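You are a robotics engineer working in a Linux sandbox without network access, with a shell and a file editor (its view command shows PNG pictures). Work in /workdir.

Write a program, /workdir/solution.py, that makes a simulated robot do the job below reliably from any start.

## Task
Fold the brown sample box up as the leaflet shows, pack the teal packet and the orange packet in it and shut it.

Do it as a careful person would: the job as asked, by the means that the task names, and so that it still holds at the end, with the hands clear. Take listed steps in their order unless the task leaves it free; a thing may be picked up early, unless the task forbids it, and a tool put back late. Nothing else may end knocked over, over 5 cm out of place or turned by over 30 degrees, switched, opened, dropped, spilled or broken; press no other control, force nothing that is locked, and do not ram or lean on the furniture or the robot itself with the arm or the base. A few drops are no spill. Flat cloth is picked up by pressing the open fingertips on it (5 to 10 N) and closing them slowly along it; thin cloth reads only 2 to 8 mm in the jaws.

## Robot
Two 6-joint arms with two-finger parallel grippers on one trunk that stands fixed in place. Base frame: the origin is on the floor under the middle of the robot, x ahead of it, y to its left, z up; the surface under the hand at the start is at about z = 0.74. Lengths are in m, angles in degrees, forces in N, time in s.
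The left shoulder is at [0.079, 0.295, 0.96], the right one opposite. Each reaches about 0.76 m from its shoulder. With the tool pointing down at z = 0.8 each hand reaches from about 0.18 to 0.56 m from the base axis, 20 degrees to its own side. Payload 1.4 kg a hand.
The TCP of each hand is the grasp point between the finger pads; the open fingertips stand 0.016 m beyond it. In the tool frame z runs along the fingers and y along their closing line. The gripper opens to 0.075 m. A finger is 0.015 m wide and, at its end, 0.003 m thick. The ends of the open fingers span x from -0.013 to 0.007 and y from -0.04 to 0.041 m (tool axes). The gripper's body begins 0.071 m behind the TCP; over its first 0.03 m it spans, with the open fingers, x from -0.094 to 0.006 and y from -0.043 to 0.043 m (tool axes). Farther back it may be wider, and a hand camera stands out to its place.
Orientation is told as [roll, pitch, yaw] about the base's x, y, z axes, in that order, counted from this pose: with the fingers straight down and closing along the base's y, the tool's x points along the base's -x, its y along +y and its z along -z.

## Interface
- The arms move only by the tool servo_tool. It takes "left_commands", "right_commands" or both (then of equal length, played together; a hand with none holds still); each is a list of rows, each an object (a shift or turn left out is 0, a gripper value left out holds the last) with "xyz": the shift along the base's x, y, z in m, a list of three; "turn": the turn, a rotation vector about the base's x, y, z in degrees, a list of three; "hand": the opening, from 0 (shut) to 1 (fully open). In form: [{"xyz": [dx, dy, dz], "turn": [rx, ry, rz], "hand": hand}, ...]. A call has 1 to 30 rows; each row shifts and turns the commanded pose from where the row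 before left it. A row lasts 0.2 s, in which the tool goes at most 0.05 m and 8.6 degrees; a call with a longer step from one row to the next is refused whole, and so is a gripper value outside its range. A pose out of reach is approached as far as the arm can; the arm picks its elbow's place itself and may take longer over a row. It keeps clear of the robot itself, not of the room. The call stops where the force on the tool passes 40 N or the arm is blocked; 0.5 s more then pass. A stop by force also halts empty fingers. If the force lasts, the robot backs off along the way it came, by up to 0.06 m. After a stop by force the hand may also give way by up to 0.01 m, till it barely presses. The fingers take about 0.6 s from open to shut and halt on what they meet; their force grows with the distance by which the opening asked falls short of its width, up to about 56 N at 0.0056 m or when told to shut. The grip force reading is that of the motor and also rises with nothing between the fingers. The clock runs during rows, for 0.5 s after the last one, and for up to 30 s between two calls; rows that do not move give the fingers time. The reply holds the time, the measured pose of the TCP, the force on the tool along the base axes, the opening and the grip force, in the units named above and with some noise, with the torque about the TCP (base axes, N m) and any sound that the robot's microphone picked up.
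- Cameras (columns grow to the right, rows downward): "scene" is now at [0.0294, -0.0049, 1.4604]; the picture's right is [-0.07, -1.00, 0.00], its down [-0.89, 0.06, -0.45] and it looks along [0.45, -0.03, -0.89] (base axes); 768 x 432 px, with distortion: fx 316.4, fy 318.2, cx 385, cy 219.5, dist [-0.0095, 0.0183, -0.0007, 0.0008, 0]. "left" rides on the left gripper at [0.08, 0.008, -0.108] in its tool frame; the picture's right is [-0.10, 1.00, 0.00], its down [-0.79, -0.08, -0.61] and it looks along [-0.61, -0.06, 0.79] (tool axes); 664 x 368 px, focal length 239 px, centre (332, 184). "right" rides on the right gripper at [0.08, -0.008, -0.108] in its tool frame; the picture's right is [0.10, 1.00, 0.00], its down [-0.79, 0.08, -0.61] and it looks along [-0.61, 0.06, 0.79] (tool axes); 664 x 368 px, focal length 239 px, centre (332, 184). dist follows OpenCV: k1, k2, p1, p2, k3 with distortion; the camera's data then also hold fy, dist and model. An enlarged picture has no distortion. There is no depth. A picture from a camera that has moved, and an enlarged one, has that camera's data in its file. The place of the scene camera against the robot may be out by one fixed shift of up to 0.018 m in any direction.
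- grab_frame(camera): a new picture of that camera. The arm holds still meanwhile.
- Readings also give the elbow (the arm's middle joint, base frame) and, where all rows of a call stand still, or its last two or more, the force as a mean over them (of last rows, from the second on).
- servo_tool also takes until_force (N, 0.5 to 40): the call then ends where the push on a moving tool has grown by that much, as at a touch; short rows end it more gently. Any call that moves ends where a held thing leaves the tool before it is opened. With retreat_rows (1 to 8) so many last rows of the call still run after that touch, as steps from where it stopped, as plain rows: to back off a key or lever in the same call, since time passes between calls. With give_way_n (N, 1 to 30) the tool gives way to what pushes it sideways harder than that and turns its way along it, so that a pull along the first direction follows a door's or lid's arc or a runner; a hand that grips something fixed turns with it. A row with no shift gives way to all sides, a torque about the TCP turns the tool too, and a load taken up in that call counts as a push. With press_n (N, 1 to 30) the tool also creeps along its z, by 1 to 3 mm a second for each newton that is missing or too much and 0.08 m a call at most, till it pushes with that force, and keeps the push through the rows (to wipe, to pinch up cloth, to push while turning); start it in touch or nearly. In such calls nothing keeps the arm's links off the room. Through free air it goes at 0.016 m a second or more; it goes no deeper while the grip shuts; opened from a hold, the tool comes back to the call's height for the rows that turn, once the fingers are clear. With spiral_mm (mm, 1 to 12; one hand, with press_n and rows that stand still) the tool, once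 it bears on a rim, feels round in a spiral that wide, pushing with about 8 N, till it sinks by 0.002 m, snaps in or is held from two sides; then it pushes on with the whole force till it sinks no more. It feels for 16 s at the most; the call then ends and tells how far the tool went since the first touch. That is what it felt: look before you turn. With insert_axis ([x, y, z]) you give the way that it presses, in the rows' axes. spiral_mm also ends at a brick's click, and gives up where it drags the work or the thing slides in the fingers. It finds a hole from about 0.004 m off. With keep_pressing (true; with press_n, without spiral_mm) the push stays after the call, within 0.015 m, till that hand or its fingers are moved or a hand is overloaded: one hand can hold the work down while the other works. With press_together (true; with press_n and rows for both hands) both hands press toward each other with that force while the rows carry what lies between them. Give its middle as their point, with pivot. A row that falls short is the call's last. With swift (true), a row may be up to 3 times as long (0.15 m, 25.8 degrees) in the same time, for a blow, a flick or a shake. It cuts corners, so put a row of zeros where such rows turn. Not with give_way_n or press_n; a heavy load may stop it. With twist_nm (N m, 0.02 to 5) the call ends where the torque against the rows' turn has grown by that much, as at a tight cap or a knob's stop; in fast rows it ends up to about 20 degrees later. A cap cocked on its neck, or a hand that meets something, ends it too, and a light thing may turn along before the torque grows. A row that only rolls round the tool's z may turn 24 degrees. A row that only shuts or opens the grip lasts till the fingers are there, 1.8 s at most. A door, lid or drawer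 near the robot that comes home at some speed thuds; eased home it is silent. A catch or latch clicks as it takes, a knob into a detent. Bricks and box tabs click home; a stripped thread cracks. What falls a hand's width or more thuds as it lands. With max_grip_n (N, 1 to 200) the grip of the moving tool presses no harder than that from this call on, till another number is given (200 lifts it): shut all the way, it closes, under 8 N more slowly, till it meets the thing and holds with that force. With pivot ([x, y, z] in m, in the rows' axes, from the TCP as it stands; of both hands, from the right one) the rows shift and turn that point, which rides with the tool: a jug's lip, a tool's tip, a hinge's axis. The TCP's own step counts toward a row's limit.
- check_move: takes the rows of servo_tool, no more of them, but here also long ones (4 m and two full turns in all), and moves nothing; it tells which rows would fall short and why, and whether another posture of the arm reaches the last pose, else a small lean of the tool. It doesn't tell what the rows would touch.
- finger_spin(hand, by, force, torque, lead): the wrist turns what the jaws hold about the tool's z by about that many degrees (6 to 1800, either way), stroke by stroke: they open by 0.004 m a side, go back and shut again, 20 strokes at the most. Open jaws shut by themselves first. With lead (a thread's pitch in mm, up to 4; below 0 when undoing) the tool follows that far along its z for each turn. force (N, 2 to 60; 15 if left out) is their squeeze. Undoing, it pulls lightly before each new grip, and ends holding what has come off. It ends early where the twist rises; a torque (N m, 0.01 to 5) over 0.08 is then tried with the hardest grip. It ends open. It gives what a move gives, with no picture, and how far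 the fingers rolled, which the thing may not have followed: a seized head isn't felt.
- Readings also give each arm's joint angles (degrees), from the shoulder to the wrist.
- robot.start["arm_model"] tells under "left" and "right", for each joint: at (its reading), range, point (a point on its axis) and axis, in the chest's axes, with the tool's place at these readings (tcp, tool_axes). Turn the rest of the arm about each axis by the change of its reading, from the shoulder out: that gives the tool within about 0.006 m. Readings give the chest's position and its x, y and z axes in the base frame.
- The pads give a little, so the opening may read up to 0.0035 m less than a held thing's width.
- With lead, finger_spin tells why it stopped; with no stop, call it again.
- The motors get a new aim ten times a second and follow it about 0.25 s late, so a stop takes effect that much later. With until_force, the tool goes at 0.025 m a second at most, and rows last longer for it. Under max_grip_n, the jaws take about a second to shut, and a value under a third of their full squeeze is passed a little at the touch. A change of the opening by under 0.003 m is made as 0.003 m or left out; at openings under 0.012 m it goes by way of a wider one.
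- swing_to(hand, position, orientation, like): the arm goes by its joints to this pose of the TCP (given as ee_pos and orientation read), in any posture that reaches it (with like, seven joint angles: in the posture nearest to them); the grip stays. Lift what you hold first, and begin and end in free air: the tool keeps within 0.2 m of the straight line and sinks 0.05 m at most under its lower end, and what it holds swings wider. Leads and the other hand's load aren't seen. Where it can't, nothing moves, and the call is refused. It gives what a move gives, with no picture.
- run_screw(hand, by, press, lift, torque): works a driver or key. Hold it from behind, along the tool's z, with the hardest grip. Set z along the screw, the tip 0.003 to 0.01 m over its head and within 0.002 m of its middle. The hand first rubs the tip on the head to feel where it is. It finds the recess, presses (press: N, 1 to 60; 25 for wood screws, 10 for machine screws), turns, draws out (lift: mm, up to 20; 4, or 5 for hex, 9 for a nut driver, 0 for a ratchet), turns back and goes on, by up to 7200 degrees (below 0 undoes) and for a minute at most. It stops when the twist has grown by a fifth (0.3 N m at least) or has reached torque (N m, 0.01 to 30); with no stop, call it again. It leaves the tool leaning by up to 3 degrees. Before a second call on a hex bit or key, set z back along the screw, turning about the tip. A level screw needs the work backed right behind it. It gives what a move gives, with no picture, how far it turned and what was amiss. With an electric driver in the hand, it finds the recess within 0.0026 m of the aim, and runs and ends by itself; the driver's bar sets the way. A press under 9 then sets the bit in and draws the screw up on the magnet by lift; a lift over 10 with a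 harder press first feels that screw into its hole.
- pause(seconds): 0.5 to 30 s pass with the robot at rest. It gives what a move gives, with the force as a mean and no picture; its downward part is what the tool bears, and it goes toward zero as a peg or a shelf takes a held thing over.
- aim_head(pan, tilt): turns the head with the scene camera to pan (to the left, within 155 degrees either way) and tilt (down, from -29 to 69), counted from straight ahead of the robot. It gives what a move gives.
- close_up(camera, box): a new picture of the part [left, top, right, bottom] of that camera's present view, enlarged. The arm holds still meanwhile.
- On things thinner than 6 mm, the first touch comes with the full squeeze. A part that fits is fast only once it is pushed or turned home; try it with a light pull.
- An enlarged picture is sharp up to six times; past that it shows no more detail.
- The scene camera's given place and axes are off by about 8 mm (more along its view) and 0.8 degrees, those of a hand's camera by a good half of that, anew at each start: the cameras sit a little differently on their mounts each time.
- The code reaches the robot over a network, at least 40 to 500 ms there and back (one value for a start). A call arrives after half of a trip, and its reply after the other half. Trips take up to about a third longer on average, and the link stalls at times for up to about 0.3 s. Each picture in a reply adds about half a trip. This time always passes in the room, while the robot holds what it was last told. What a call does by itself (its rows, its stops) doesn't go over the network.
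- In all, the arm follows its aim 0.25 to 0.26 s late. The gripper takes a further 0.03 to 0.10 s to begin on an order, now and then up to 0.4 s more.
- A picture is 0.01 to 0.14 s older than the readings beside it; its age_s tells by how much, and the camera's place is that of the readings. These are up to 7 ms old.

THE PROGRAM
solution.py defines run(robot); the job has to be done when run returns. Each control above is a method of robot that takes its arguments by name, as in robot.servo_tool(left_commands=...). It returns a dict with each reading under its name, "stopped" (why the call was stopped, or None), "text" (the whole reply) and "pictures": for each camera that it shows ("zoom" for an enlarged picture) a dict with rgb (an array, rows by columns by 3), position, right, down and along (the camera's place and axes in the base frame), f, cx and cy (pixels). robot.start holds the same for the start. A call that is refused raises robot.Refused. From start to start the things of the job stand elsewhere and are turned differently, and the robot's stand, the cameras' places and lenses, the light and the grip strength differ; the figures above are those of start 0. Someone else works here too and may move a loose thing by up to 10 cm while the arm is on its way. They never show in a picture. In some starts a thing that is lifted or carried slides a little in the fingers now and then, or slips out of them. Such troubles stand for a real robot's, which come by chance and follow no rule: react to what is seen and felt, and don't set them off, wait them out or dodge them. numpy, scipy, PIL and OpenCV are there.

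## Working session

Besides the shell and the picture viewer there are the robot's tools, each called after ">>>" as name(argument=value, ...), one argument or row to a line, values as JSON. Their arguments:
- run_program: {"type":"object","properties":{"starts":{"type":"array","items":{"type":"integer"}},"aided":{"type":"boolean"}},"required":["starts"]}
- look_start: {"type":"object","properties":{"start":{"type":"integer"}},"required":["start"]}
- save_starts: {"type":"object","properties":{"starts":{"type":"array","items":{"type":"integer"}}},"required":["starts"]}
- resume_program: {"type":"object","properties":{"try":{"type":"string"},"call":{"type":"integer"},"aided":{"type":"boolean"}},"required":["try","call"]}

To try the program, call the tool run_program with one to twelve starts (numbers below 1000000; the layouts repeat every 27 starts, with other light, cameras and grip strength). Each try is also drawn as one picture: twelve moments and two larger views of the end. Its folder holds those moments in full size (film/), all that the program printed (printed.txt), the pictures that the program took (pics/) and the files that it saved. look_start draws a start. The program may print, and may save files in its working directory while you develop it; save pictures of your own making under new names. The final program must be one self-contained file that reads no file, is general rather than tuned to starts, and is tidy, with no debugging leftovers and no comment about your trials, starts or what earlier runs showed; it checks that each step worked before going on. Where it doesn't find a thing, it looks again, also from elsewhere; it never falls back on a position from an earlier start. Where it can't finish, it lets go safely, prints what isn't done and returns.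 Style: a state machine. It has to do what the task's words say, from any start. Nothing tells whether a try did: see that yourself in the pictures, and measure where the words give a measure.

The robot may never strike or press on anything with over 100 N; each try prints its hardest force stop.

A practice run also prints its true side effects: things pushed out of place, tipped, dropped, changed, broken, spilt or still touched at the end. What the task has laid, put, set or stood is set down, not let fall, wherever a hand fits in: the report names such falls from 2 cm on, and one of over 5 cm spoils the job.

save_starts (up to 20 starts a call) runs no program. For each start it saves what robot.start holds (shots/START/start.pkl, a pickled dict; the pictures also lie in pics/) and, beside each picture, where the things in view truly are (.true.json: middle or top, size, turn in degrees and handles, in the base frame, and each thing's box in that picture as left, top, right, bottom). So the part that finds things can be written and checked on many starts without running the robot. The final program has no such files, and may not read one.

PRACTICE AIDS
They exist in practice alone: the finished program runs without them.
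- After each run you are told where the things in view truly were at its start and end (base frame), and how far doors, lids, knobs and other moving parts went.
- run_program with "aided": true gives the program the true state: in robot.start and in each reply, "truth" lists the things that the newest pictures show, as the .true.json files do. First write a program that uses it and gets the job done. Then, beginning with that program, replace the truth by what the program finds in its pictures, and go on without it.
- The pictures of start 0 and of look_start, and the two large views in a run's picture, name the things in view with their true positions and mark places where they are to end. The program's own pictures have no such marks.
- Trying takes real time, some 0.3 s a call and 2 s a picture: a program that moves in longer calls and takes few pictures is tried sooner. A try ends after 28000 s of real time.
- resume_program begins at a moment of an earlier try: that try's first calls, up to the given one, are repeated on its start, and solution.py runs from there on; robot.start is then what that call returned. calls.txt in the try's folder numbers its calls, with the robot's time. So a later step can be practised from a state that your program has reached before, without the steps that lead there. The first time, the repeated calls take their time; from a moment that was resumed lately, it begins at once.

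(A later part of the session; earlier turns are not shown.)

```bash
cd /workdir; sed -n 1,360p src/i_job.py
```

```text
# ---------------------------------------------------------------- the job

SAG = 12
DOUBLE_WALL = 9.5 * MM
FOLDED_FRONT = {"front": 90, "top": 82, "inner": 98, **dict.fromkeys(SIDES + EARS, 90)}
SQUARE_WING = 87
FLUSH = 4.5
FLATTENING = [(45, 50), (40, 25), (18, 25), (3, 25), (-8, 24), (-16, 21), (-22, 16), (-25, 10)]
GRIP_DEPTH = 11
PACKET_GRIP = 8
PACKET_GRIPS = [turn(ACROSS, lean) @ axes(-UP, flip * ACROSS) for lean, flip in ((15, -1), (0, 1), (27, -1))]
SETTING_DOWN = [(22, 80), (22, 40), (32, 30), (28, 19.5 - GRIP_DEPTH)]
MOST_TRIES = {"decide": 200, "recover": 30}


def setting_down(half, arm, R):
    """The stroke that puts a packet into one half of the box, with a finger sliding down close to the side wall."""
    return Stroke(arm, [(half * x, 5, z, 0, 54) for x, z in SETTING_DOWN], R)


class Job(Bench):
    """The state machine. Each state does one step, looks at the result and returns the next state."""

    def __init__(self, robot):
        super().__init__(robot)
        self.tries = Counter()
        self.calibrated = False
        self.pressed = False
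        self.order = list(COLOURS)
        self.laid = set()

    def survey(self):
        for arm in self.rig.arms:
            self.rig.swing(arm, PARKED * [arm.side, 1, 1, 1, 1, arm.side])
        for pan, tilt in ((0, 58), (-20, 52), (20, 52)):
            self.rig.call("aim_head", pan=pan, tilt=tilt)
            self.overview = self.rig.view("scene")
            fit = self.spot(Carton.lying(0.4, 0.0, 0.0), {})
            if fit.match > 0.2:
                self.carton = fit.carton
                self.take_stock()
                return self.calibrate
        raise Trouble("the blank is not to be seen")

    def spot(self, carton, doubt):
        """The best fit of a carton folded like this one, anywhere in the overview."""
        guesses = brown_guesses(carton, self.overview)
        view = self.close_view(np.vstack([guess.corners() for guess in guesses]))
        return max((measured(guess, [view], doubt) for guess in guesses), key=lambda fit: fit.evidence)

    def take_stock(self):
        """Find the table's edges, the packets and the other things in the overview."""
        self.corner = table_corner(self.overview, self.carton)
        view = self.close_view(TABLE_TOP)
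        found = {colour: find_packet(view, colour) or find_packet(self.overview, colour) for colour in COLOURS}
        self.packets = {colour: pose for colour, pose in found.items() if pose}
        known = [self.carton.corners([name]) for name in NAMES] + [p(PACKET_CORNERS) for p in self.packets.values()]
        self.things = other_things(self.overview, self.corner, known)

    def calibrate(self):
        calibration = Calibration(self.rig, self.carton)
        before = self.close_view(self.carton.corners())
        calibration.sight(before, (8, 6, 4, 3, 2, 1.5))
        for arm in self.rig.arms:
            obstacles = self.obstacles(arm).plus(self.carton.dots() + 0.02 * UP)
            options = [joints for far in (0.25, 0.33) for y in (-40, 30, 90)
                       for joints in self.lookouts(arm, self.carton.at(0, y), obstacles, 0.025, 40, far)]
            chosen = options[:1]
            while len(chosen) < 9:
                chosen.append(max(options, key=lambda q: min(np.linalg.norm((q - c)[3:] * [1, 1, 0.6]) for c in chosen)))
            for joints in sorted(chosen, key=lambda q: q[5]):
                self.travel(arm, joints, WIDE, obstacles)
                calibration.sight(self.rig.view(arm.name), (28, 20, 14, 10, 7, 5, 3, 2, 1.5))
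                calibration.solve()
            self.park(arm)
        for view in list(calibration.sightings):
            calibration.sight(view, (8, 6, 4, 3, 2, 1.5))
        calibration.solve()
        self.carton = calibration.carton
        before.place(self.rig.camera_of(before))
        then, now = (measured(self.carton, [view], {}).carton for view in (before, self.close_view(self.carton.corners())))
        if np.abs(then.corners() - now.corners()).max() > 5 * MM:
            raise Trouble("the blank was moved meanwhile")
        self.overview = self.rig.view("scene")
        self.take_stock()
        self.calibrated = True
        return self.decide

    def lacking(self):
        """The states whose work is still to be done, in the leaflet's order."""
        angles = self.carton.angles

        def least(names):
            return min(angles[name] for name in names)

        tucked = self.carton.gape < 16 and angles["flap"] > 72
        work = [(self.lay_flat, self.carton.tilt > 10),
                (self.first_side, angles[self.right_side()] < 30 and abs(abs(self.carton.yaw) - 90) < 50),
                (self.turn_round, angles["side+"] < 30),
                (self.second_side, angles["side-"] < 30),
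                (self.square_side, not self.locked and least(SIDES) < 79),
                (self.turn_ear, not self.locked and least(EARS) < 76),
                (self.raise_front, angles["front"] < 30),
                (self.lock_front, not self.locked),
                (self.raise_back, angles["back"] < 25),
                (self.raise_wing, least(WINGS) < 35),
                (self.square_wing, not tucked and least(WINGS) < SQUARE_WING),
                (self.bend_flap, angles["flap"] < 35),
                (self.bend_lid, angles["lid"] < 26),
                (self.reseat, set(self.packed) - self.laid),
                (self.pack, len(self.packed) < len(COLOURS)),
                (self.shut, not tucked),
                (self.press_home, not self.pressed or self.carton.gape > FLUSH)]
        return [state for state, lacks in work if lacks]

    def decide(self):
        return [*self.lacking(), self.finish][0]

    def lay_flat(self):
        """Set the carton, which has tipped over a crease, back on its base."""
        walls = [self.wall_pinches(arm, name) for arm in self.rig.arms for name in SIDES]
        plan = [self.carton, self.carton.resting(False)]
        options = max(walls, key=lambda options: best_pinch(options, plan, self.surroundings(), self.carton)[1])
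        self.lead(options[0].arm, self.grasp(options, plan)[-1], press=0)
        self.let_go(options[0].arm)
        self.look()
        return self.decide

    def right_side(self):
        return "side+" if self.carton.yaw < 0 else "side-"

    def first_side(self):
        """Slide the side that faces right over the table's edge, where it can be pinched, and raise it."""
        name = self.right_side()
        options = pinches(self.right, name, [23], [0, -20, 20, -35, 35], range(-60, 31, 10))

        def best(carton):
            plans = [[carton.bent({name: first}), carton.bent({name: 50}), carton.moved(Pose([0, 0.03, 0])).bent({name: 100})]
                     for first in (12, 22)]
            return easiest(plans, lambda plan, _: best_pinch(options, plan, self.surroundings(), carton, 0.9)[1], 0.9)

        plan, score = best(self.carton)
        if score > 0.7:
            self.overbend(self.right, self.grasp(options, plan), 100, 0)
            return self.decide
        x, y, _ = self.carton.pose.p
        shifts = [np.array([np.clip(x, 0.39, 0.42) - x, self.corner[1] + inside * MM - y, 0]) for inside in range(85, 45, -5)]
        shift = feasible(easiest(shifts, lambda shift, _: best(self.carton.moved(Pose(shift)))[1], 0.9), "pinch a side")
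        far = -20 if name == "side+" else 20
        self.drag([self.right], [(far, y, 1.5) for y in (30, 0, -30)], shift - [0, 6 * MM, 0])
        return self.decide

    def turn_round(self):
        """Turn a blank whose lid points at the robot, by the side that stands."""
        if self.carton.angles["side-"] < 70:
            return self.square_side
        if self.carton.yaw > 0:
            self.carry(Carton.lying(0.44, self.corner[1] + 0.14, 175))
        self.carry(Carton.lying(0.41, self.corner[1] + 0.07, -100))
        return self.decide

    def second_side(self):
        """Tip the blank by its right side, so that the left hand can pinch the other side."""
        if self.carton.angles["side+"] < 45:
            return self.square_side
        holds = pinches(self.right, "side+", [23], [0], SQUARE_FIRST)
        grips = pinches(self.left, "side-", [23], [0, -20, 20], range(-30, 61, 10))

        def tipping(carton):
            return [carton, carton.pitched(262, 18).bent({"side+": carton.angles["side+"] - SAG})]

        def raising(tipped):
            flat = tipped.pitched(262, -tipped.tilt).laid()
            return [tipped.bent({"side-": 15}), flat.bent({"side-": 50}), flat.bent({"side-": 100})]

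        def rate(carton):
            plan = tipping(carton)
            score = best_pinch(grips, raising(plan[-1]), self.surroundings(), plan[-1], 0.9)[1]
            score = min(score, (carton.at(0, 250)[1] - self.corner[1]) / 0.02)
            return min(score, best_pinch(holds, plan, self.surroundings(), carton, 0.9)[1]) if score > 0 else score

        self.arrange(rate, yaws=range(-120, -59, 10))
        self.lead(self.right, *self.grasp(holds, tipping(self.carton))[1:], press=0)
        self.stand_by(self.left)
        self.look(**{"side+": 4})
        plan = self.grasp(grips, raising(self.carton))
        self.let_go(self.right)
        self.park(self.right)
        self.overbend(self.left, plan, 100, 0)
        self.look(**{"side+": 6})
        return self.decide

    def square_side(self):
        def way(arm, name):
            return (pinches(arm, name, [23, 28, 33], [0], sorted(range(-60, 61, 10), key=abs)),
                    lambda carton: [carton, carton.bent({name: 139})])

        ways = [way(arm, name) for arm in (self.right, self.left) for name in SIDES if 30 <= self.carton.angles[name] < 79]
        self.overbend(*self.prepare(ways), 143, 60)
        return self.decide

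    def turn_ear(self):
        """Turn in an ear, bearing on the far end of its side so that the blank stays put."""
        def way(arm, name):
            down, end = (1 if name in ("front ear+", "back ear-") else -1), (1 if "back" in name else -1)

            def plan_for(carton):
                upright = carton.bent({PANELS[name].parent: 89})
                return [upright] + [c.pitched(58 * end, -3 * end) for c in (upright, upright.bent({name: 153}))]

            return pinches(arm, name, [45], [0, -6 * down], down * np.array([90, 75, 105, 60])), plan_for

        ways = [way(arm, name) for name in EARS if self.carton.angles[name] < 76 for arm in (self.right, self.left)]
        self.overbend(*self.prepare(ways), 153, 15, 6 * MM)
        return self.decide

    def roll(self, name, rest):
        """Fold a wall up by rolling the carton over that crease and back, so that the table does the bending."""
        y = PANELS[name].pivot[1] / MM

        def plan_for(carton):
            return [carton.pitched(y, np.sign(y) * a).bent({name: max(a, carton.angles[name])})
                    for a in 88 - np.abs(steps(-88, 88, 11))]

        arm, plan = self.prepare([(self.wall_pinches(arm, side), plan_for)
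                                  for arm in (self.right, self.left) for side in SIDES])
        self.unsure = {name: 40}
        self.lead(arm, *plan[1:9], press=6 * MM)
        self.rig.wait(10)
        self.lead(arm, *plan[9:], press=2 * MM)
        self.carton = self.carton.bent({name: rest})
        self.let_go(arm)
        self.look(**{name: 12})
        return self.decide

    def raise_front(self):
        return self.roll("front", 49)

    def folding_keys(self):
        """The way (y, z, tilt, opening) by which the inner wall is brought up, over the ears and down.

        While it is straight, the back of the inner finger pushes it. Once it is bent, the outer finger raises the front.
        """
        now = Carton(Pose(), self.carton.angles)
        up = now.bent({"front": 90, "top": now.angles["top"] + 15})
        start, way = now.bent({"front": now.angles["front"] - 20}), []
        if now.angles["top"] + now.angles["inner"] < 60:
            for state in through([start, up, up.bent({"top": 92, "inner": 18})], 15):
                face, edge = (state.on("inner", 0, -116.5 - out, -2)[1:] / MM for out in (31, 45))
                z = min(face[1], edge[1] - 17) if edge[0] < face[0] else face[1]
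                way.append((min(face[0], edge[0] - 0.36 * (edge[1] - z)) - 25, z, 0, 46))
            way.insert(0, (min(way[0][0], now.on("inner", 0, -164.5)[1] / MM - 39), *way[0][1:]))
        else:
            for state, tilt in [(state, 35) for state in between(start, up)] + [(up, 22), (up, 10)]:
                way.append((*state.on("front", 0, -100, -2)[1:] / MM + 33 * toward(tilt)[:2], tilt, 66))
        y, z, tilt, opening = way[0]
        return [(y, z + 40, tilt, opening), *way, (-50, 27, 0, 46), (-47, 22, 0, 32), (-49, 14, 0, 26)]

    def wall_press(self, arm, joints, carton):
        """The other hand's easiest way onto the top of the front wall, beside the arm that pinches it."""
        edgewise = itertools.product([-58], (0, -20, -35, 20), (45, 30, 60), (0, 180, 35, 215, -35, 145))
        flatwise = [(-58 + 8 * np.sign(across), across, along, spin)
                    for across in (-50, -60, 50, 60) for along in (0, 20, 35) for spin in (90, 270)]
        presses = [Stroke(self.rig.other(arm), [(end * 55, y, 51 + z, 0, 0) for z in (HOVER, -3)],
                          turn(ACROSS, across) @ turn(ALONG, end * along) @ axes(-UP, toward(spin)))
                   for y, across, along, spin in [*edgewise, *flatwise] for end in (1, -1)]
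        return best_helper(presses, arm, [joints], PINCHED, carton.pose, self.surroundings())

    def folding_team(self, carton):
        pushes = [push for x in (0, -22, 22)
                  for push in strokes(self.rig.arms, [(x, *key) for key in self.folding_keys()])]
        holds = pins(self.rig.arms, [(x, y, 1.5) for y in (95, 135, 175) for x in (0, -40, 40)
                                     if (carton.at(x, y)[:2] - self.corner).min() > 0.012])
        spared = carton.dots([name for name in NAMES if "front" not in name and name not in ("top", "inner")])

        def pressing(push):
            return self.wall_press(push.arm, push.arm.joints_for(push.on(carton.pose)[-1][0]), carton)[1]

        return best_team(pushes, holds, carton.pose, self.surroundings(), (spared, carton.dots()), pressing)

    def lock_front(self):
        """Fold the inner wall down and pinch it to the front wall, while the other hand presses its tabs home."""
        push, hold = self.team_up(self.folding_team)
        arm = push.arm
        self.begin(hold, self.carton.pose)
        self.begin(push, self.carton.pose)
        self.confirm()
        self.pin(hold, self.carton.pose, BEAR_DOWN)
        keys = push.on(self.carton.pose)
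        self.rig.follow(arm, [keys[0][0]])
        self.rig.settle(arm)
        self.unsure = {"front": 30, "inner": 30}
        for opening, stage in itertools.groupby(keys, key=lambda key: key[1]):
            self.rig.grip(arm, opening, max_grip_n=15)
            self.rig.insist(arm, [pose for pose, _ in stage], np.eye(3) if opening > 0.04 else [UP], 0.045, 5 * MM)
        self.held[arm] = Pinch(arm, "front", 0, 0, 0, 1)
        self.pinch_walls(arm, keys[-1][0])
        self.carton = self.carton.bent(FOLDED_FRONT)
        self.let_go(hold.arm)
        if not self.locked:
            self.press_tabs(arm)
        self.let_go(arm)
        self.look()
        return self.decide

    def pinch_walls(self, arm, pose):
        """Squeeze the inner wall against the front wall, easing upward if its tabs catch on the base."""
        for rise in (0, 7, 14):
            self.rig.follow(arm, [pose + rise * MM * UP])
            self.rig.squeeze(arm, DOUBLE_WALL, 30)
            if arm.width < 14 * MM:
                break
        self.rig.follow(arm, [pose + -LEAN_ON * UP])
        if not self.locked:
            self.rig.squeeze(arm, 0.0, 30)
        if not 7 * MM < arm.width < 14 * MM:
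            raise Trouble("the inner wall did not fold down")

    def press_tabs(self, arm):
        """Press on the top of the front wall, which that arm pinches, and work its fingers till the tabs click."""
        press, score = self.wall_press(arm, arm.joints, self.carton)
        if score < -0.7:
            raise Trouble("the top of the front wall is out of reach")
        self.begin(press, self.carton.pose)
        self.confirm()
        self.unsure = {"front": 30, "inner": 30}
        for depth in (14, 22, 32):
            self.pin(press, self.carton.pose, depth * MM)
            for opening in (DOUBLE_WALL + 3.5 * MM, DOUBLE_WALL, 0.0):
                if not self.locked:
                    self.rig.squeeze(arm, opening, 30)
            if self.locked:
                return self.let_go(press.arm)
        raise Trouble("the tabs did not click home")

    def raise_back(self):
        return self.roll("back", 38)

    def bend_on_lid(self, names, peak, most, dwell, yaws):
        def way(arm, name):
            end = -1 if name == "wing-" else 1
            return (pinches(arm, name, [22], -end * np.array([20, 5]), end * np.array([15, 0, 30, -15, 45, -30])),
                    lambda carton: [carton.bent({name: max(12, carton.angles[name])}), carton.bent({name: peak})])

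        ways = [way(arm, name) for name in names for arm in (self.right, self.left)]
        self.overbend(*self.prepare(ways, yaws=yaws), most, dwell, 3 * MM)
        return self.decide

    def raise_wing(self):
        return self.bend_on_lid([n for n in WINGS if self.carton.angles[n] < 35], 105, 115, 0, range(-150, -29, 15))

    def wing_team(self, name, carton):
        """The strokes for folding a wing flat onto the lid and for pressing the lid onto the table meanwhile."""
        end, back = (1 if name == "wing+" else -1), carton.angles["back"]
        keys = [(end * (67.2 + out), 180, z, 0, 0) for out, z in FLATTENING]
        pushes = [Stroke(arm, keys, turn(ACROSS, along) @ turn(ALONG, end * lean) @ axes(-UP, toward(spin)))
                  for along in (0, 15, -15, 30, -30) for lean in (25, 15) for spin in (0, 180, 30, 210, -30, 150)
                  for arm in self.rig.arms]
```

```bash
cd /workdir; sed -n 360,736p src/i_job.py
```

```text
                  for arm in self.rig.arms]
        holds = [Stroke(arm, [(-end * x, 61.5 + out * toward(a)[0], HOVER + out * toward(a)[1], 0, 0)
                              for a in steps(back + 8, 0, 12)], R)
                 for R in downward((15, 28, 40)) if end * R[0, 2] > 0.1
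                 for arm in self.rig.arms for x, out in ((30, 115), (30, 85))]
        tipped = carton.resting(True)
        frame = tipped.frames["back"]
        spared = tipped.dots([other for other in NAMES if other != name]), tipped.dots()
        team, score = best_team(pushes, holds, frame, self.surroundings(), spared)
        return team, min(score, (frame([0, 0.19, 0])[:2] - self.corner).min() / 0.03)

    def square_wing(self):
        """Fold each wing flat onto the lid, so that it springs back to a little past square."""
        names = [name for name in WINGS if self.carton.angles[name] < SQUARE_WING]
        self.arrange(lambda carton: min(self.wing_team(name, carton)[1] for name in names), range(-165, -14, 15))
        for name in names:
            push, hold = feasible(self.wing_team(name, self.carton), f"fold the {name} flat")
            tipped = self.carton.resting(True)
            self.begin(hold, tipped.frames["back"])
            poses = [pose for pose, _ in hold.on(tipped.frames["back"])]
            self.rig.follow(hold.arm, [*poses, poses[-1] + -(HOVER * MM + BEAR_DOWN) * UP], 0.2)
            self.carton = tipped
            self.begin(push, tipped.frames["back"])
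            self.look()
            poses = [pose for pose, _ in push.on(self.carton.frames["back"])]
            self.rig.follow(push.arm, poses[:2])
            self.rig.settle(push.arm)
            self.unsure = {name: 30}
            self.rig.insist(push.arm, [*poses[2:], poses[-1] + -5 * MM * UP], most=0.05, within=3.5 * MM)
            self.rig.wait(min(8 * self.tries["square_wing"], 60))
            self.rig.follow(push.arm, poses[::-1], 0.3)
            self.carton = self.carton.bent({name: 93})
            self.let_go(push.arm, hold.arm)
            self.look(**{name: 8})
        return self.decide

    def bend_flap(self):
        return self.bend_on_lid(["flap"], 100, 104, 0, range(-195, 1, 15))

    def bend_lid(self):
        """Lay the back wall on the table and raise the lid from it by a wing, so that its crease gives."""
        def plan_for(carton):
            back = carton.angles["back"]
            tipped = [carton.bent({"lid": angle}).pitched(61.5, back) for angle in (back, 68, back)]
            return [carton, *tipped, carton.bent({"lid": 38, **dict.fromkeys(WINGS, 100)})]

        ways = [(pinches(arm, name, [19], end * np.array([0, 15, -15]), end * np.array([45, 30, 60, 15, 0, 75])), plan_for)
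                for arm in self.rig.arms for name, end in zip(WINGS, (1, -1))]
        arm, plan = self.prepare(ways, yaws=range(-195, 1, 15))
        self.unsure = {"lid": 30}
        self.lead(arm, *plan[1:3])
        self.rig.wait(15)
        self.lead(arm, plan[3], press=5 * MM)
        self.lead(arm, plan[4], press=MM)
        self.let_go(arm)
        self.carton = self.carton.bent({name: plan[0].angles[name] for name in WINGS})
        self.look(lid=10)
        return self.decide

    def locate(self, colour):
        """Find a packet anew, in the box or on the table."""
        for view in self.search(self.packets.get(colour, self.carton.pose).p):
            boxed, lying = boxed_at(view, colour, self.carton), find_packet(view, colour)
            if boxed is not None:
                self.packets.pop(colour, None)
                self.packed[colour] = boxed
                return
            if lying:
                self.packets[colour] = lying
                return
        raise Trouble(f"the {colour} packet is not to be seen")

    def way_onto(self, colour, packet, arm, R, carton):
        """The way down onto a packet with the tool's axes at R to it, the easier of its two frames and the rating."""
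        stroke = Stroke(arm, [(0, 0, 60, 0, 70), (0, 0, 9 - GRIP_DEPTH, 0, 70)], R)
        frames = [packet @ Pose(R=turn(UP, half)) for half in (0, 180)]
        around = self.surroundings(but=colour).plus(carton.dots())
        return stroke, *easiest(frames, lambda frame, floor: stroke.rate(frame, around, floor))

    def grips_on(self, colour, packet):
        """Each arm and tool axes by which the packet can be taken across its width."""
        return [(arm, R) for R in PACKET_GRIPS for arm in self.rig.arms
                if self.way_onto(colour, packet, arm, R, self.carton)[2] > 0.4]

    def way_in(self, carton, options, also=lambda stroke: 2.0):
        """The easiest of these strokes into the box, which may brush its side walls, and its rating."""
        walls = Obstacles(self.corner, self.things).plus(carton.dots(set(HINGES) - set(SIDES)))

        def rate(stroke, floor):
            score = stroke.rate(carton.pose, walls, floor)
            return min(score, also(stroke)) if score > floor else score

        return easiest(options, rate, 0.9)

    def draw_near(self):
        """Slide a packet that is hard to take toward the nearest place where it is easy, or make room for that."""
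        colour = min(self.packets, key=self.order.index)
        packet, around = self.packets[colour], self.surroundings(but=colour).plus(self.carton.dots())
        rest = cKDTree(around.points)

        def rate(shift, _):
            swept = np.vstack([packet(PACKET_CORNERS) + part * shift for part in (0.25, 0.5, 0.75, 1)])
            free = min(rest.query(swept)[0].min(), (swept[:, :2] - self.corner).min()) > 0.012
            return len(self.grips_on(colour, packet + 0.75 * shift)) if free else -1

        shift, count = easiest([far * toward(way) for far in steps(0.04, 0.24, 0.041) for way in range(0, 360, 20)], rate, 3)
        if count < 1:
            self.order.reverse()
            self.arrange(lambda carton: cdist(carton.corners(), [packet.p - 0.1 * ACROSS]).min() / 0.1 - 0.8)
        else:
            self.slide(self.rig.arms, packet, [(0, 0, 9)], capped(shift, 0.1), around, press=LEAN_ON)
        return self.decide

    def pack(self):
        """Take the next packet to a free half of the box, which is first put where that is easy."""
        for colour in [colour for colour in COLOURS if colour not in self.packed]:
            self.locate(colour)
        if not self.packets or set(self.packed) - self.laid:
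            return self.decide
        colour, *later = sorted(self.packets, key=self.order.index)
        grips = {colour: self.grips_on(colour, packet) for colour, packet in self.packets.items()}
        if not grips[colour]:
            return self.draw_near
        half = self.free_half(colour)

        def best(carton, colour, half):
            return self.way_in(carton, [setting_down(half, *grip) for grip in grips[colour]],
                               lambda put: self.way_onto(colour, self.packets[colour], put.arm, put.R, carton)[2])

        def rate(carton):
            score = best(carton, colour, half)[1]
            for other in later:
                score = min(score, max(0.5, best(carton, other, -half)[1])) if score > 0.5 and grips[other] else score
            return min(score, max(0.5, self.closing_team(carton)[1])) if score > 0.5 else score

        if not self.arrange(rate, yaws=range(-210, 31, 15)):
            return self.draw_near
        put = best(self.carton, colour, half)[0]
        self.pick_up(colour, *self.way_onto(colour, self.packets[colour], put.arm, put.R, self.carton)[:2])
        self.make_way(put.arm, put.sweep(self.carton.pose))
        self.bring(put.arm, put.on(self.carton.pose)[0][0])
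        self.confirm()
        self.set_down(colour, put)
        return self.decide

    def free_half(self, colour):
        """The half of the box (1 or -1 along its x) that the other packet leaves to this one."""
        taken = [place[0] for other, place in self.packed.items() if other != colour]
        return -1 if sum(taken) > 0 else 1

    def pick_up(self, colour, stroke, frame):
        """Centre the hand over a packet on the table by its own camera, and lift it."""
        arm = stroke.arm
        self.begin(stroke, frame)
        for tolerance in (25 * MM, 6 * MM):
            seen = find_packet(self.rig.view(arm.name), colour)
            if not seen or np.linalg.norm(seen.p - frame.p) > tolerance:
                raise Trouble(f"the {colour} packet is not where it was")
            frame = min((seen @ Pose(R=turn(UP, half)) for half in (0, 180)), key=lambda pose: pose.apart(frame)[1])
            self.rig.follow(arm, [stroke.on(frame)[0][0]])
            self.rig.settle(arm)
        self.lift(colour, arm, stroke.on(frame)[1][0])

    def lift(self, colour, arm, grip):
        """Go down round a packet till the fingertips touch what it lies on, rise a little, take it and raise it."""
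        self.rig.follow(arm, [grip + -13 * MM * UP], 0.2)
        self.rig.follow(arm, [grip + (arm.pose.p[2] - grip.p[2] + 5 * MM) * UP], 0.2)
        self.rig.settle(arm, 2 * MM)
        self.held[arm] = True
        if not self.rig.hold(arm, PACKET_GRIP, PACKET[0], 5 * MM):
            raise Trouble(f"the fingers did not close on the {colour} packet")
        del self.held[arm]
        self.packets.pop(colour, None)
        self.packed.pop(colour, None)
        self.laid.discard(colour)
        self.load = arm, arm.pose
        self.withdraw(arm, 0.055 * UP)

    def bring(self, arm, pose):
        """Travel with a packet in the fingers."""
        obstacles = self.obstacles(arm)
        self.travel(arm, pose, None, obstacles.plus(*(obstacles.points + 0.025 * toward(way) for way in range(0, 360, 90))))
        if abs(arm.width - PACKET[0]) > 5 * MM:
            raise Trouble("the packet has left the fingers")

    def set_down(self, colour, put):
        """Lower a packet onto the base of the box, let go and see where it lies."""
        arm, (above, inside, beside, down) = put.arm, (pose for pose, _ in put.on(self.carton.pose))
        for pose in (above, inside):
            self.rig.follow(arm, [pose], 0.3)
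            self.rig.settle(arm, 1.5 * MM)
        self.rig.follow(arm, [beside, down + -4 * MM * UP], GENTLY)
        if arm.pose.p[2] - down.p[2] > PACKET[2] or abs(arm.width - PACKET[0]) > 5 * MM:
            raise Trouble(f"the {colour} packet was not brought down to the base")
        self.rig.grip(arm, arm.width + 7 * MM)
        self.load = None
        self.laid.add(colour)
        self.rig.follow(arm, [beside, inside, above], 0.3)
        self.look()
        self.locate(colour)

    def reseat(self):
        """Take up a packet that has dropped into the box, if the fingers fit round it, and set it down properly."""
        colour = min(set(self.packed) - self.laid)
        self.laid.add(colour)
        x, y, _ = self.packed[colour] / MM
        keys = [(np.clip(x, -25, 25), np.clip(y, 3, 12), z, 0, 60) for z in (80, 19.5 - GRIP_DEPTH)]
        take, score = self.way_in(self.carton, [Stroke(arm, keys, R) for R in PACKET_GRIPS for arm in self.rig.arms])
        if abs(x) < 32 and score > FEASIBLE:
            self.begin(take, self.carton.pose)
            self.confirm()
            (above, _), (grip, _) = take.on(self.carton.pose)
            self.rig.follow(take.arm, [above])
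            self.rig.settle(take.arm)
            half = self.free_half(colour) if len(self.packed) > 1 else math.copysign(1, x)
            self.lift(colour, take.arm, grip)
            self.set_down(colour, setting_down(half, take.arm, take.R))
        return self.decide

    def closing_keys(self, carton):
        """The keys of the hand that cups the lid and back wall, and of the one that stops the box and tucks the flap."""
        now = Carton(Pose(), carton.angles)
        back, lid, flap = (carton.angles[name] for name in ("back", "lid", "flap"))

        def cup(back, lid, out, tilt, off=(0, 0)):
            y, z = now.bent({"back": back, "lid": lid}).on("lid", 0, 109.6 + out, -3)[1:] / MM + off + 35 * toward(tilt)[:2]
            return 0, y, z, tilt, 70

        def paddle(angle, off, tilt):
            return 0, *(now.bent({"back": 87, "lid": 65, "flap": angle}).on("flap", 0, 262.3, -2)[1:] / MM + off), tilt, 0

        stop, hold, low = (0, -67, 36, 48, 0), cup(89, 63, 62, -32), cup(89, 77, 62, -27)
        return [(cup(back, lid, 42, -55, (40, 20)), (0, -90, 46, 48, 0)),
                (cup(back, lid, 42, -55, (12, 0)), stop),
                (cup(52, lid + 7, 40, -52), stop),
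                (cup(70, lid + 16, 40, -48), stop),
                (cup(90, 56, 42, -45), stop),
                (cup(90, 60, 52, -37), stop),
                (hold, (0, -100, 46, 48, 0)),
                (hold, paddle(flap, (-22, -6), 0)),
                (hold, paddle(flap, (-8, -9), 0)),
                (hold, paddle(70, (-3, -8), 5)),
                (hold, paddle(90, (-3, -5), 15)),
                (hold, (0, -42, 63, 24, 0)),
                (low, (0, -36, 61, 24, 0)),
                (low, (0, -85, 66, 24, 0)),
                (cup(89, 83, 64, -22), (0, -100, 75, 24, 0)),
                (cup(89, 83, 64, -22, (20, 45)), (0, -100, 75, 24, 0))]

    def closing_team(self, carton):
        cups, tucks = (strokes(self.rig.arms, keys) for keys in zip(*self.closing_keys(carton)))
        return best_team(cups, tucks, carton.pose, self.surroundings())

    def shut(self):
        """Bring the lid down with its wings inside, then push the flap in behind the front wall."""
        cup, tuck = team = self.team_up(self.closing_team, yaws=range(-210, 31, 15))

        def go(*stages):
            for stage in stages:
                self.rig.together({stroke.arm: stroke.on(frame)[stage] for stroke in team})
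                self.rig.settle(cup.arm, 3 * MM)

        for stroke in team:
            self.begin(stroke, self.carton.pose)
        self.confirm()
        frame = self.carton.pose
        go(0)
        self.rig.settle(tuck.arm)
        self.unsure = {"back": 30, "lid": 30, "flap": 20}
        go(*range(1, 8))
        self.carton = self.carton.bent({"back": 89, "lid": 63})
        self.look(back=5, lid=10)
        frame = self.carton.pose
        self.unsure = {"back": 10, "lid": 10, "flap": 20, **dict.fromkeys(WINGS, 8)}
        if self.carton.gape > 47:
            raise Trouble("a wing has caught on the side of the box")
        go(*range(7, 11))
        self.rig.insist(tuck.arm, [tuck.on(frame)[11][0]], [frame.R @ turn(ACROSS, 24) @ ALONG], 0.02)
        go(*range(12, 16))
        self.held.clear()
        self.pressed = False
        self.carton = self.carton.bent(SHUT)
        self.look(back=3, lid=10)
        return self.decide

    def press_home(self):
        """Press on the seam between lid and front wall, which stops the fingertips where the lid is flush."""
        keys = [(0, -54, 85, 0, 40), (0, -54, 62, 0, 40)]
        ways = [Stroke(arm, keys, turn(ACROSS, lean) @ axes(-UP, toward(spin)))
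                for lean in (0, 10, -10) for arm in self.rig.arms for spin in (10, -10, 170, 190)]
        stroke = feasible(best_stroke(ways, self.carton.pose, self.surroundings()), "press the lid home")
        self.begin(stroke, self.carton.pose)
        self.confirm()
        self.rig.follow(stroke.arm, [stroke.on(self.carton.pose)[0][0]])
        self.rig.settle(stroke.arm)
        self.rig.follow(stroke.arm, [stroke.arm.goal + -(36 * MM + LEAN_ON) * UP], GENTLY)
        self.let_go(stroke.arm)
        self.pressed = True
        self.carton = self.carton.bent({"lid": 180 - self.carton.angles["back"]})
        self.look(lid=5)
        return self.decide

    def finish(self):
        """With the hands clear, see that the box stays shut."""
        for arm in self.rig.arms:
            self.stand_by(arm)
        self.rig.wait(3)
        self.look(back=3, lid=6)
        for arm in self.rig.arms:
            self.park(arm)
        return self.decide if self.lacking() else None

    def free_hands(self):
        """Set down what is held, let go and take the hands away."""
        if self.load and abs(self.load[0].width - PACKET[0]) < 5 * MM:
            arm, place = self.load
            self.withdraw(arm, max(0.0, place.p[2] + 0.07 - arm.pose.p[2]) * UP)
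            with suppress(Trouble):
                self.bring(arm, place + 0.04 * UP)
            self.withdraw(arm, (place.p[2] - 3 * MM - arm.pose.p[2]) * UP)
            self.held[arm] = True
        self.load = None
        for arm, pinch in self.held.items():
            if isinstance(pinch, Pinch) and arm.width > MM and self.carton.tilt > 2:
                with suppress(Trouble):
                    self.lead(arm, self.carton.resting(False), press=0)
        for arm in sorted(self.held, key=lambda arm: bool(self.held[arm])):
            self.let_go(arm, opening=WIDE if arm.width > 6 * MM else AJAR)
            self.withdraw(arm, 0.05 * UP)
        for arm in sorted(self.rig.arms, key=lambda arm: -arm.pose.p[2]):
            self.park(arm)

    def recover(self):
        """After trouble: free the hands and see afresh how the carton lies."""
        if not self.calibrated:
            return self.survey
        self.free_hands()
        doubt = {**{name: 2 for name in (LID_PARTS if self.locked else HINGES) if self.carton.angles[name] > 20}, **self.unsure}
        self.overview = self.rig.view("scene")
        self.carton = max((self.spot(guess, doubt) for guess in self.postures()), key=lambda fit: fit.evidence).carton
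        for arm in self.rig.arms:
            self.stand_by(arm)
        self.look(**doubt)
        if self.locked or self.carton.angles["front"] > 75:
            self.carton = self.carton.bent(FOLDED_FRONT)
        return self.decide

    def give_up(self):
        with suppress(Trouble):
            self.free_hands()
        undone = [state.__name__.replace("_", " ") for state in self.lacking()] if self.calibrated else ["anything"]
        print("Not done:", ", ".join(undone or ["the last check"]))

    def step(self, state):
        """Run one state, unless it has been tried too often, and return the next."""
        name = state.__name__
        self.tries[name] += 1
        if self.tries[name] > MOST_TRIES.get(name, 12):
            return self.give_up()
        try:
            following = state()
        except (Trouble, ValueError) as trouble:
            print(f"{name}: {trouble}")
            for arm in self.rig.arms:
                arm.mishaps.append(arm.joints)
            return self.recover
        if name not in MOST_TRIES:
            for arm in self.rig.arms:
                arm.mishaps.clear()
        return following


def run(robot):
    job = Job(robot)
    state = job.survey
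    while state:
        state = job.step(state)
```

```bash
cd /workdir; cat src/a_head.py src/f_rig.py
```

```text
import itertools
import math
import re
from collections import Counter
from contextlib import suppress

import cv2
import numpy as np
from scipy.optimize import least_squares
from scipy.spatial import ConvexHull, cKDTree
from scipy.spatial.distance import cdist
from scipy.spatial.transform import Rotation

ACROSS, ALONG, UP = np.eye(3)
TABLE = 0.74
MM = 0.001


class Trouble(Exception):
    """A step did not go as planned."""


# ---------------------------------------------------------------- geometry

def unit(v):
    v = np.asarray(v, float)
    return v / np.linalg.norm(v)


def capped(v, most):
    return v * min(1.0, most / (np.linalg.norm(v) + 1e-9))


def twist(vector):
    return cv2.Rodrigues(np.array(vector, float))[0]


def twist_of(R):
    return Rotation.from_matrix(R).as_rotvec()


def turn(axis, degrees):
    return twist(unit(axis) * np.radians(degrees))


def heading(v):
    return np.degrees(np.arctan2(v[1], v[0]))


def toward(degrees):
    return turn(UP, degrees)[:, 0]


def wrap(degrees):
    return (degrees + 180.0) % 360.0 - 180.0


def axes(z, y):
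    """Tool axes with the fingers along z, closing as nearly along y as can be."""
    z = unit(z)
    y = unit(y - z * (z @ np.asarray(y, float)))
    return np.column_stack([np.cross(y, z), y, z])


def steps(start, end, size):
    """Even steps of at most that size, with both ends."""
    return np.linspace(start, end, 1 + max(1, math.ceil(np.abs(np.subtract(end, start)).max() / size)))


class Pose:
    """A place with axes, or the rigid motion that leads there."""

    def __init__(self, p=(0, 0, 0), R=np.eye(3)):
        self.p, self.R = np.array(p, float), np.array(R, float)

    @classmethod
    def about(cls, point, axis, degrees):
        R = turn(axis, degrees)
        return cls(point - R @ point, R)

    def __call__(self, points):
        return np.asarray(points) @ self.R.T + self.p

    def __matmul__(self, other):
        return Pose(self(other.p), self.R @ other.R)

    def __add__(self, shift):
        return Pose(self.p + shift, self.R)

    def inverse(self):
        return Pose(-self.p @ self.R, self.R.T)

    def back(self, distance):
        return self + -distance * self.R[:, 2]

    def apart(self, other):
        """Distance (m) and angle (degrees) to another pose."""
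        cosine = ((self.R * other.R).sum() - 1) / 2
        return np.linalg.norm(self.p - other.p), math.degrees(math.acos(min(1.0, max(-1.0, cosine))))

    def line_to(self, other, size=8 * MM):
        """Poses along the straight way to another, without this one."""
        distance, angle = self.apart(other)
        spin = twist_of(other.R @ self.R.T)
        return [Pose(self.p + (other.p - self.p) * t, twist(spin * t) @ self.R)
                for t in steps(0, 1, 1 / max(distance / size, angle / 4, 1))[1:]]


# ---------------------------------------------------------------- keeping clear

TRUNK = np.array([[x, y, z] for x in (-0.1, 0.145) for y in (-0.36, 0.36) for z in (0.86, 0.9)])
TRUNK_FRONT = 0.165
ROOMY = 0.02
ELBOW_ROOM = 0.012
NOTHING = np.zeros((0, 3))


class Obstacles:
    """The table, the robot's trunk, a cloud of points on the things and one on the other arm."""

    def __init__(self, corner, points=NOTHING, rival=NOTHING):
        self.corner, self.points, self.rival = corner, points, rival

    def plus(self, *clouds):
        return Obstacles(self.corner, np.vstack([self.points, *clouds]), self.rival)

    def beside(self, arm, postures, opening):
        """With that arm in each of these postures."""
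        bodies = [body for joints in postures for body in arm.bodies(joints, opening)]
        return Obstacles(self.corner, self.points, np.vstack([self.rival, *bodies]))

    def above_table(self, points):
        return np.max([points[:, 2] - TABLE, self.corner[0] - points[:, 0], self.corner[1] - points[:, 1]], axis=0)

    def gaps(self, arm, joints, opening):
        """How far the fingers, and the rest of the arm, keep clear."""
        pose, links = arm.pose_of(joints), arm.links(joints)
        skin = hand_skin(pose, opening)
        fixed = np.minimum(self.above_table(skin), skin[:, 0] - TRUNK_FRONT)
        count = 2 * len(FINGER_SKIN)
        beyond = np.minimum(self.above_table(links), (links - TRUNK[-1])[:, ::2].max(1)) - LINK_RADII
        found = [(fixed[:count].min(), min(fixed[count:].min(), beyond.min()))]
        for points, room in ((self.points, 0.0), (self.rival, ELBOW_ROOM)):
            fingers, body = hand_gaps(pose, opening, points)
            found.append((fingers - room, min(body, (cdist(points, links) - LINK_RADII).min(initial=1.0)) - room))
        return np.min(found, axis=0)

    def gap(self, arm, joints, opening):
        return min(self.gaps(arm, joints, opening))


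def route(arm, goal, obstacles, opening):
    """A path of joints from where the arm is to the goal that keeps clear of the obstacles."""
    ends = [(arm.pose_of(q), obstacles.gap(arm, q, opening)) for q in (arm.wanted, goal)]
    rng = np.random.default_rng(0)

    def clear(joints, care):
        pose = arm.pose_of(joints)
        needed = min(care * ROOMY, *(gap - 2 * MM + care * 0.15 * max(0.0, pose.apart(end)[0] - 0.01) for end, gap in ends))
        return obstacles.gap(arm, joints, opening) > needed

    def above(pose, joints, daring):
        lifted = arm.joints_for(pose.back(rng.uniform(0, 0.08)) + UP * rng.uniform(0, 0.14)
                                + rng.normal(0, 0.08 * daring, 3))
        if spare(lifted) < 2:
            lifted = joints - [0, rng.uniform(4, 25), 0, 0, 0, 0]
        return bounded(lifted + rng.normal(0, 8 * daring, 6))

    found = []
    for attempt in range(1500):
        stations = [arm.wanted, goal]
        if attempt:
            stations[1:1] = [above(pose, q, min(1.0, attempt / 200)) for (pose, _), q in zip(ends, stations)]
        if attempt > 30 and attempt % 2:
            stations.insert(2, bounded((stations[1] + stations[2]) / 2 + rng.normal([0, -20, 0, 0, 0, 0], 15)))
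        path = np.vstack([steps(a, b, 1.5)[1:] for a, b in zip(stations, stations[1:])])
        if all(clear(q, np.interp(attempt, [400, 1200], [1.0, 0.4])) for q in rng.permutation(path)):
            found.append(path)
        if found and (not attempt or attempt > 400 or len(found) == 3):
            break
    if not found:
        raise Trouble(f"no free way for the {arm.name} arm")
    return min(found, key=len)


# ---------------------------------------------------------------- driving the robot

STILL = {"xyz": [0, 0, 0], "turn": [0, 0, 0]}


class Rig:
    """The robot with its two arms and three cameras, in true coordinates."""

    def __init__(self, robot):
        self.robot = robot
        self.left, self.right = self.arms = Arm("left", robot.start), Arm("right", robot.start)
        self.head_mount = Pose()
        self.greys = {}
        self.clicks = 0

    def other(self, arm):
        return self.left if arm is self.right else self.right

    def call(self, name, **arguments):
        try:
            reply = getattr(self.robot, name)(**arguments)
        except self.robot.Refused as refusal:
            raise Trouble(f"{name} was refused: {refusal}") from None
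        if "left_ee_pos" in reply:
            for arm in self.arms:
                arm.take(reply)
        self.clicks += sum(line.count("click") for line in reply["text"].splitlines() if line.startswith("heard"))
        return reply

    def play(self, rows, **options):
        """Run each arm's rows together."""
        patience = 10
        while any(rows.values()):
            count = min(30, max(map(len, rows.values())))
            reply = self.call("servo_tool", **options,
                              **{arm.name + "_commands": (own + [STILL] * count)[:count] for arm, own in rows.items()})
            if reply["stopped"]:
                rows = self.after_stop(rows, reply["stopped"], patience)
            elif "out of reach" in reply["text"]:
                rows = self.after_shortfall(rows, reply["text"], patience)
            else:
                rows = {arm: own[count:] for arm, own in rows.items()}
                continue
            patience -= 1

    def after_stop(self, rows, why, patience):
        """The rows that go on, if all that happened is that card which was only being pushed left the fingers."""
        left = re.search(r"row (\d+) \((\w+) hand\): the held thing left", why)
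        if left and patience and not getattr(self, left[2]).holds:
            return {arm: arm.rows_back(rows.get(arm, [])[int(left[1]) - 1:]) for arm in self.arms}
        for arm in self.arms:
            if arm in rows:
                arm.forget_aim()
            else:
                self.call("servo_tool", **{arm.name + "_commands": arm.rows_back([])})
        raise Trouble(f"a move was cut short ({why})")

    def after_shortfall(self, rows, text, patience):
        """The rows that go on, if a row was only just out of reach."""
        shorts = re.findall(r"(left|right) hand out of reach.*?row (\d+).*?short by ([\d.]+) m and ([\d.]+) degrees", text)
        done = min((int(row) for _, row, _, _ in shorts), default=30)
        rows, slight = {arm: own[done:] for arm, own in rows.items()}, bool(shorts and patience)
        for name, _, distance, angle in shorts:
            arm = getattr(self, name)
            arm.fall_short(rows.get(arm, []), float(distance), float(angle))
            slight &= float(distance) < 0.012 and float(angle) < 6
        if slight:
            return rows
        for arm, rest in rows.items():
            arm.aim, arm.wanted = arm.aim_before(rest), arm.joints
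        raise Trouble("a move led out of reach")

    def drive(self, paths, pace=1.0, openings=None):
        """Lead each arm along its path of joints, all ending together; pace 1 is about 0.15 m a second."""
        paths = {arm: np.vstack([arm.wanted, path]) for arm, path in paths.items()}
        lengths = {}
        for arm, path in paths.items():
            poses = [arm.pose_of(q) for q in path]
            strides = np.array([a.apart(b) for a, b in zip(poses, poses[1:])]) / [0.03, 6.0]
            strides = np.maximum(strides.max(1), np.abs(np.diff(path, axis=0)).max(1) / 7)
            lengths[arm] = np.cumsum([0, *(strides + 1e-6)])
        count = math.ceil(max(length[-1] for length in lengths.values()) / pace)
        rows = {}
        for arm, path in paths.items():
            marks = np.linspace(0, lengths[arm][-1], count + 1)[1:]
            stations = np.column_stack([np.interp(marks, lengths[arm], joint) for joint in path.T])
            rows[arm] = [row for q in stations for row in arm.rows_to(q)]
            if openings and openings.get(arm, arm.opening) != arm.opening:
                widths = steps(arm.opening, openings[arm], 6 * MM)
                for row, width in zip(np.linspace(0, len(rows[arm]) - 1, len(widths)).astype(int), widths):
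                    rows[arm][row]["hand"] = width / WIDE
                arm.opening = openings[arm]
        self.play(rows)

    def follow(self, arm, poses, pace=0.5):
        """Lead the tool in straight lines through the poses."""
        self.drive({arm: arm.path_through(poses)}, pace)

    def together(self, keys, pace=0.25):
        """Lead each tool straight to its pose and opening."""
        self.drive({arm: arm.path_through([pose]) for arm, (pose, _) in keys.items()}, pace,
                   {arm: opening for arm, (_, opening) in keys.items()})

    def settle(self, arm, within=1.0 * MM):
        """Take out what the arm, in free air, has fallen short of its goal."""
        for tolerance in [within] * 4 + [within + 2 * MM] * 4:
            distance, angle = arm.pose.apart(arm.goal)
            if distance < tolerance and angle < 700 * tolerance:
                break
            arm.learn_lag()
            self.play({arm: arm.rows_to(arm.wanted)})

    def insist(self, arm, poses, ways=np.eye(3), most=0.03, within=2.5 * MM):
        """Get through the poses against what resists in these directions, aiming at most so far beyond them."""
        lead, ways = np.zeros(3), np.array(ways)
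        for pose in poses:
            for _ in range(4):
                self.drive({arm: arm.path_through([pose + lead], most + 0.015)}, 0.3)
                short, before = ways @ (pose.p - arm.pose.p) @ ways, lead
                lead = capped(lead + capped(1.2 * short, 0.012), most)
                if np.linalg.norm(short) < within or np.linalg.norm(lead - before) < 2 * MM:
                    break

    def grip(self, arm, opening, **options):
        arm.opening, arm.holds = opening, False
        self.play({arm: [{**STILL, "hand": opening / WIDE}, STILL]}, **options)

    def hold(self, arm, force, width, tolerance):
        """Shut the fingers; tells whether they now hold something of that width."""
        self.grip(arm, 0.0, max_grip_n=force)
        arm.holds = abs(arm.width - width) < tolerance
        return arm.holds

    def squeeze(self, arm, opening, force):
        """Close the fingers on something that gives, till they have come to rest."""
        self.grip(arm, opening, max_grip_n=force)
        for _ in range(6):
            before = arm.width
            self.wait(1)
            if before - arm.width < 0.3 * MM:
                break

    def wait(self, seconds):
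        for part in np.diff(steps(0, seconds, 30)):
            self.call("pause", seconds=float(part))

    def swing(self, arm, joints):
        """Go by the robot's own joint move, which also sets what the motors are told."""
        pose = arm.chain(joints)[3]
        orientation = Rotation.from_matrix(pose.R @ np.diag([-1.0, 1.0, -1.0])).as_euler("xyz", degrees=True)
        self.call("swing_to", hand=arm.name, position=pose.p.tolist(), orientation=orientation.tolist())
        arm.aim, arm.wanted, arm.way = pose, joints, np.zeros(6)

    def view(self, camera, box=None):
        """A new picture with its camera put in its true place."""
        if box is None:
            picture = self.call("grab_frame", camera=camera)["pictures"][camera]
        else:
            picture = self.call("close_up", camera=camera, box=[int(v) for v in box])["pictures"]["zoom"]
        view = View(picture, self.greys.get(camera, (0.0, 0.05)))
        self.greys.setdefault(camera, view.grey)
        view.arm = next((arm for arm in self.arms if arm.name == camera), None)
        view.given = view.arm.read.inverse() @ view.camera if view.arm else view.camera
        view.joints = view.arm.joints if view.arm else None
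        view.place(self.camera_of(view))
        if view.arm:
            view.play = view.arm.play_of(view.position)
        own = len(FINGER) * 2 + 1
        view.hide_behind([TRUNK] + [body for arm in self.arms
                                    for body in arm.bodies(arm.joints, arm.width)[:own if arm is view.arm else None]])
        return view

    def camera_of(self, view):
        if view.arm is None:
            return view.given @ self.head_mount
        return view.arm.pose_of(view.joints) @ view.given @ view.arm.mount


class Calibration:
    """Finds the errors of the joints' readings and of the cameras' mounts from views of the blank lying still."""

    ARM_DOUBT = [1.0, 2.0, 2.0, 3.0, 3.0, 3.0] + [0.004] * 3 + [0.01] * 3
    DOUBT = np.array(2 * ARM_DOUBT + [0.009] * 3 + [0.012] * 3 + [0.05, 0.05, 10.0])
    SLACK = np.diag([0.7 * MM] * 3 + [0.003] * 3) ** 2

    def __init__(self, rig, carton):
        self.rig, self.first, self.carton = rig, carton, carton
        self.state = np.zeros(len(self.DOUBT))
        self.sightings = {}
        self.put(self.state)

    def put(self, state):
        values = state * self.DOUBT
        for arm, own in zip(self.rig.arms, (values[:12], values[12:24])):
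            arm.errors, arm.mount = own[:6], Pose(own[6:9], twist(own[9:]))
        self.rig.head_mount = Pose(values[24:27], twist(values[27:30]))
        return Pose(self.first.pose.p + [*values[30:32], 0], turn(UP, values[32]) @ self.first.pose.R)

    def misfit(self, state):
        blank, misses = self.put(state), []
        for view, (camera, seen, weight) in self.sightings.items():
            expected = camera @ self.rig.camera_of(view).inverse() @ blank
            miss = weight @ np.concatenate([expected.p - seen.p, cv2.Rodrigues(expected.R @ seen.R.T)[0][:, 0]])
            misses.append(miss / (1 + miss @ miss / 40) ** 0.35)
        return np.concatenate([state, *misses])

    def sight(self, view, reaches):
        """Fit the blank in one view; tells whether it was found there."""
        view.place(self.rig.camera_of(view))
        fit = max((Fit(self.carton, [view], {"shift": 0.02, "turn": 5}, r) for r in (reaches, (4, 3, 2, 1.5, 1.5))),
                  key=lambda fit: fit.match)
        self.sightings.pop(view, None)
        if fit.match > 0.2 and fit.count > 25:
            weight = np.linalg.cholesky(np.linalg.inv(fit.covariance[:6, :6] + self.SLACK)).T
            self.sightings[view] = view.camera, fit.carton.pose, weight
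        return view in self.sightings

    def solve(self):
        self.state = least_squares(self.misfit, self.state, method="lm", xtol=1e-4, ftol=1e-5).x
        self.carton = Carton(self.put(self.state))
```

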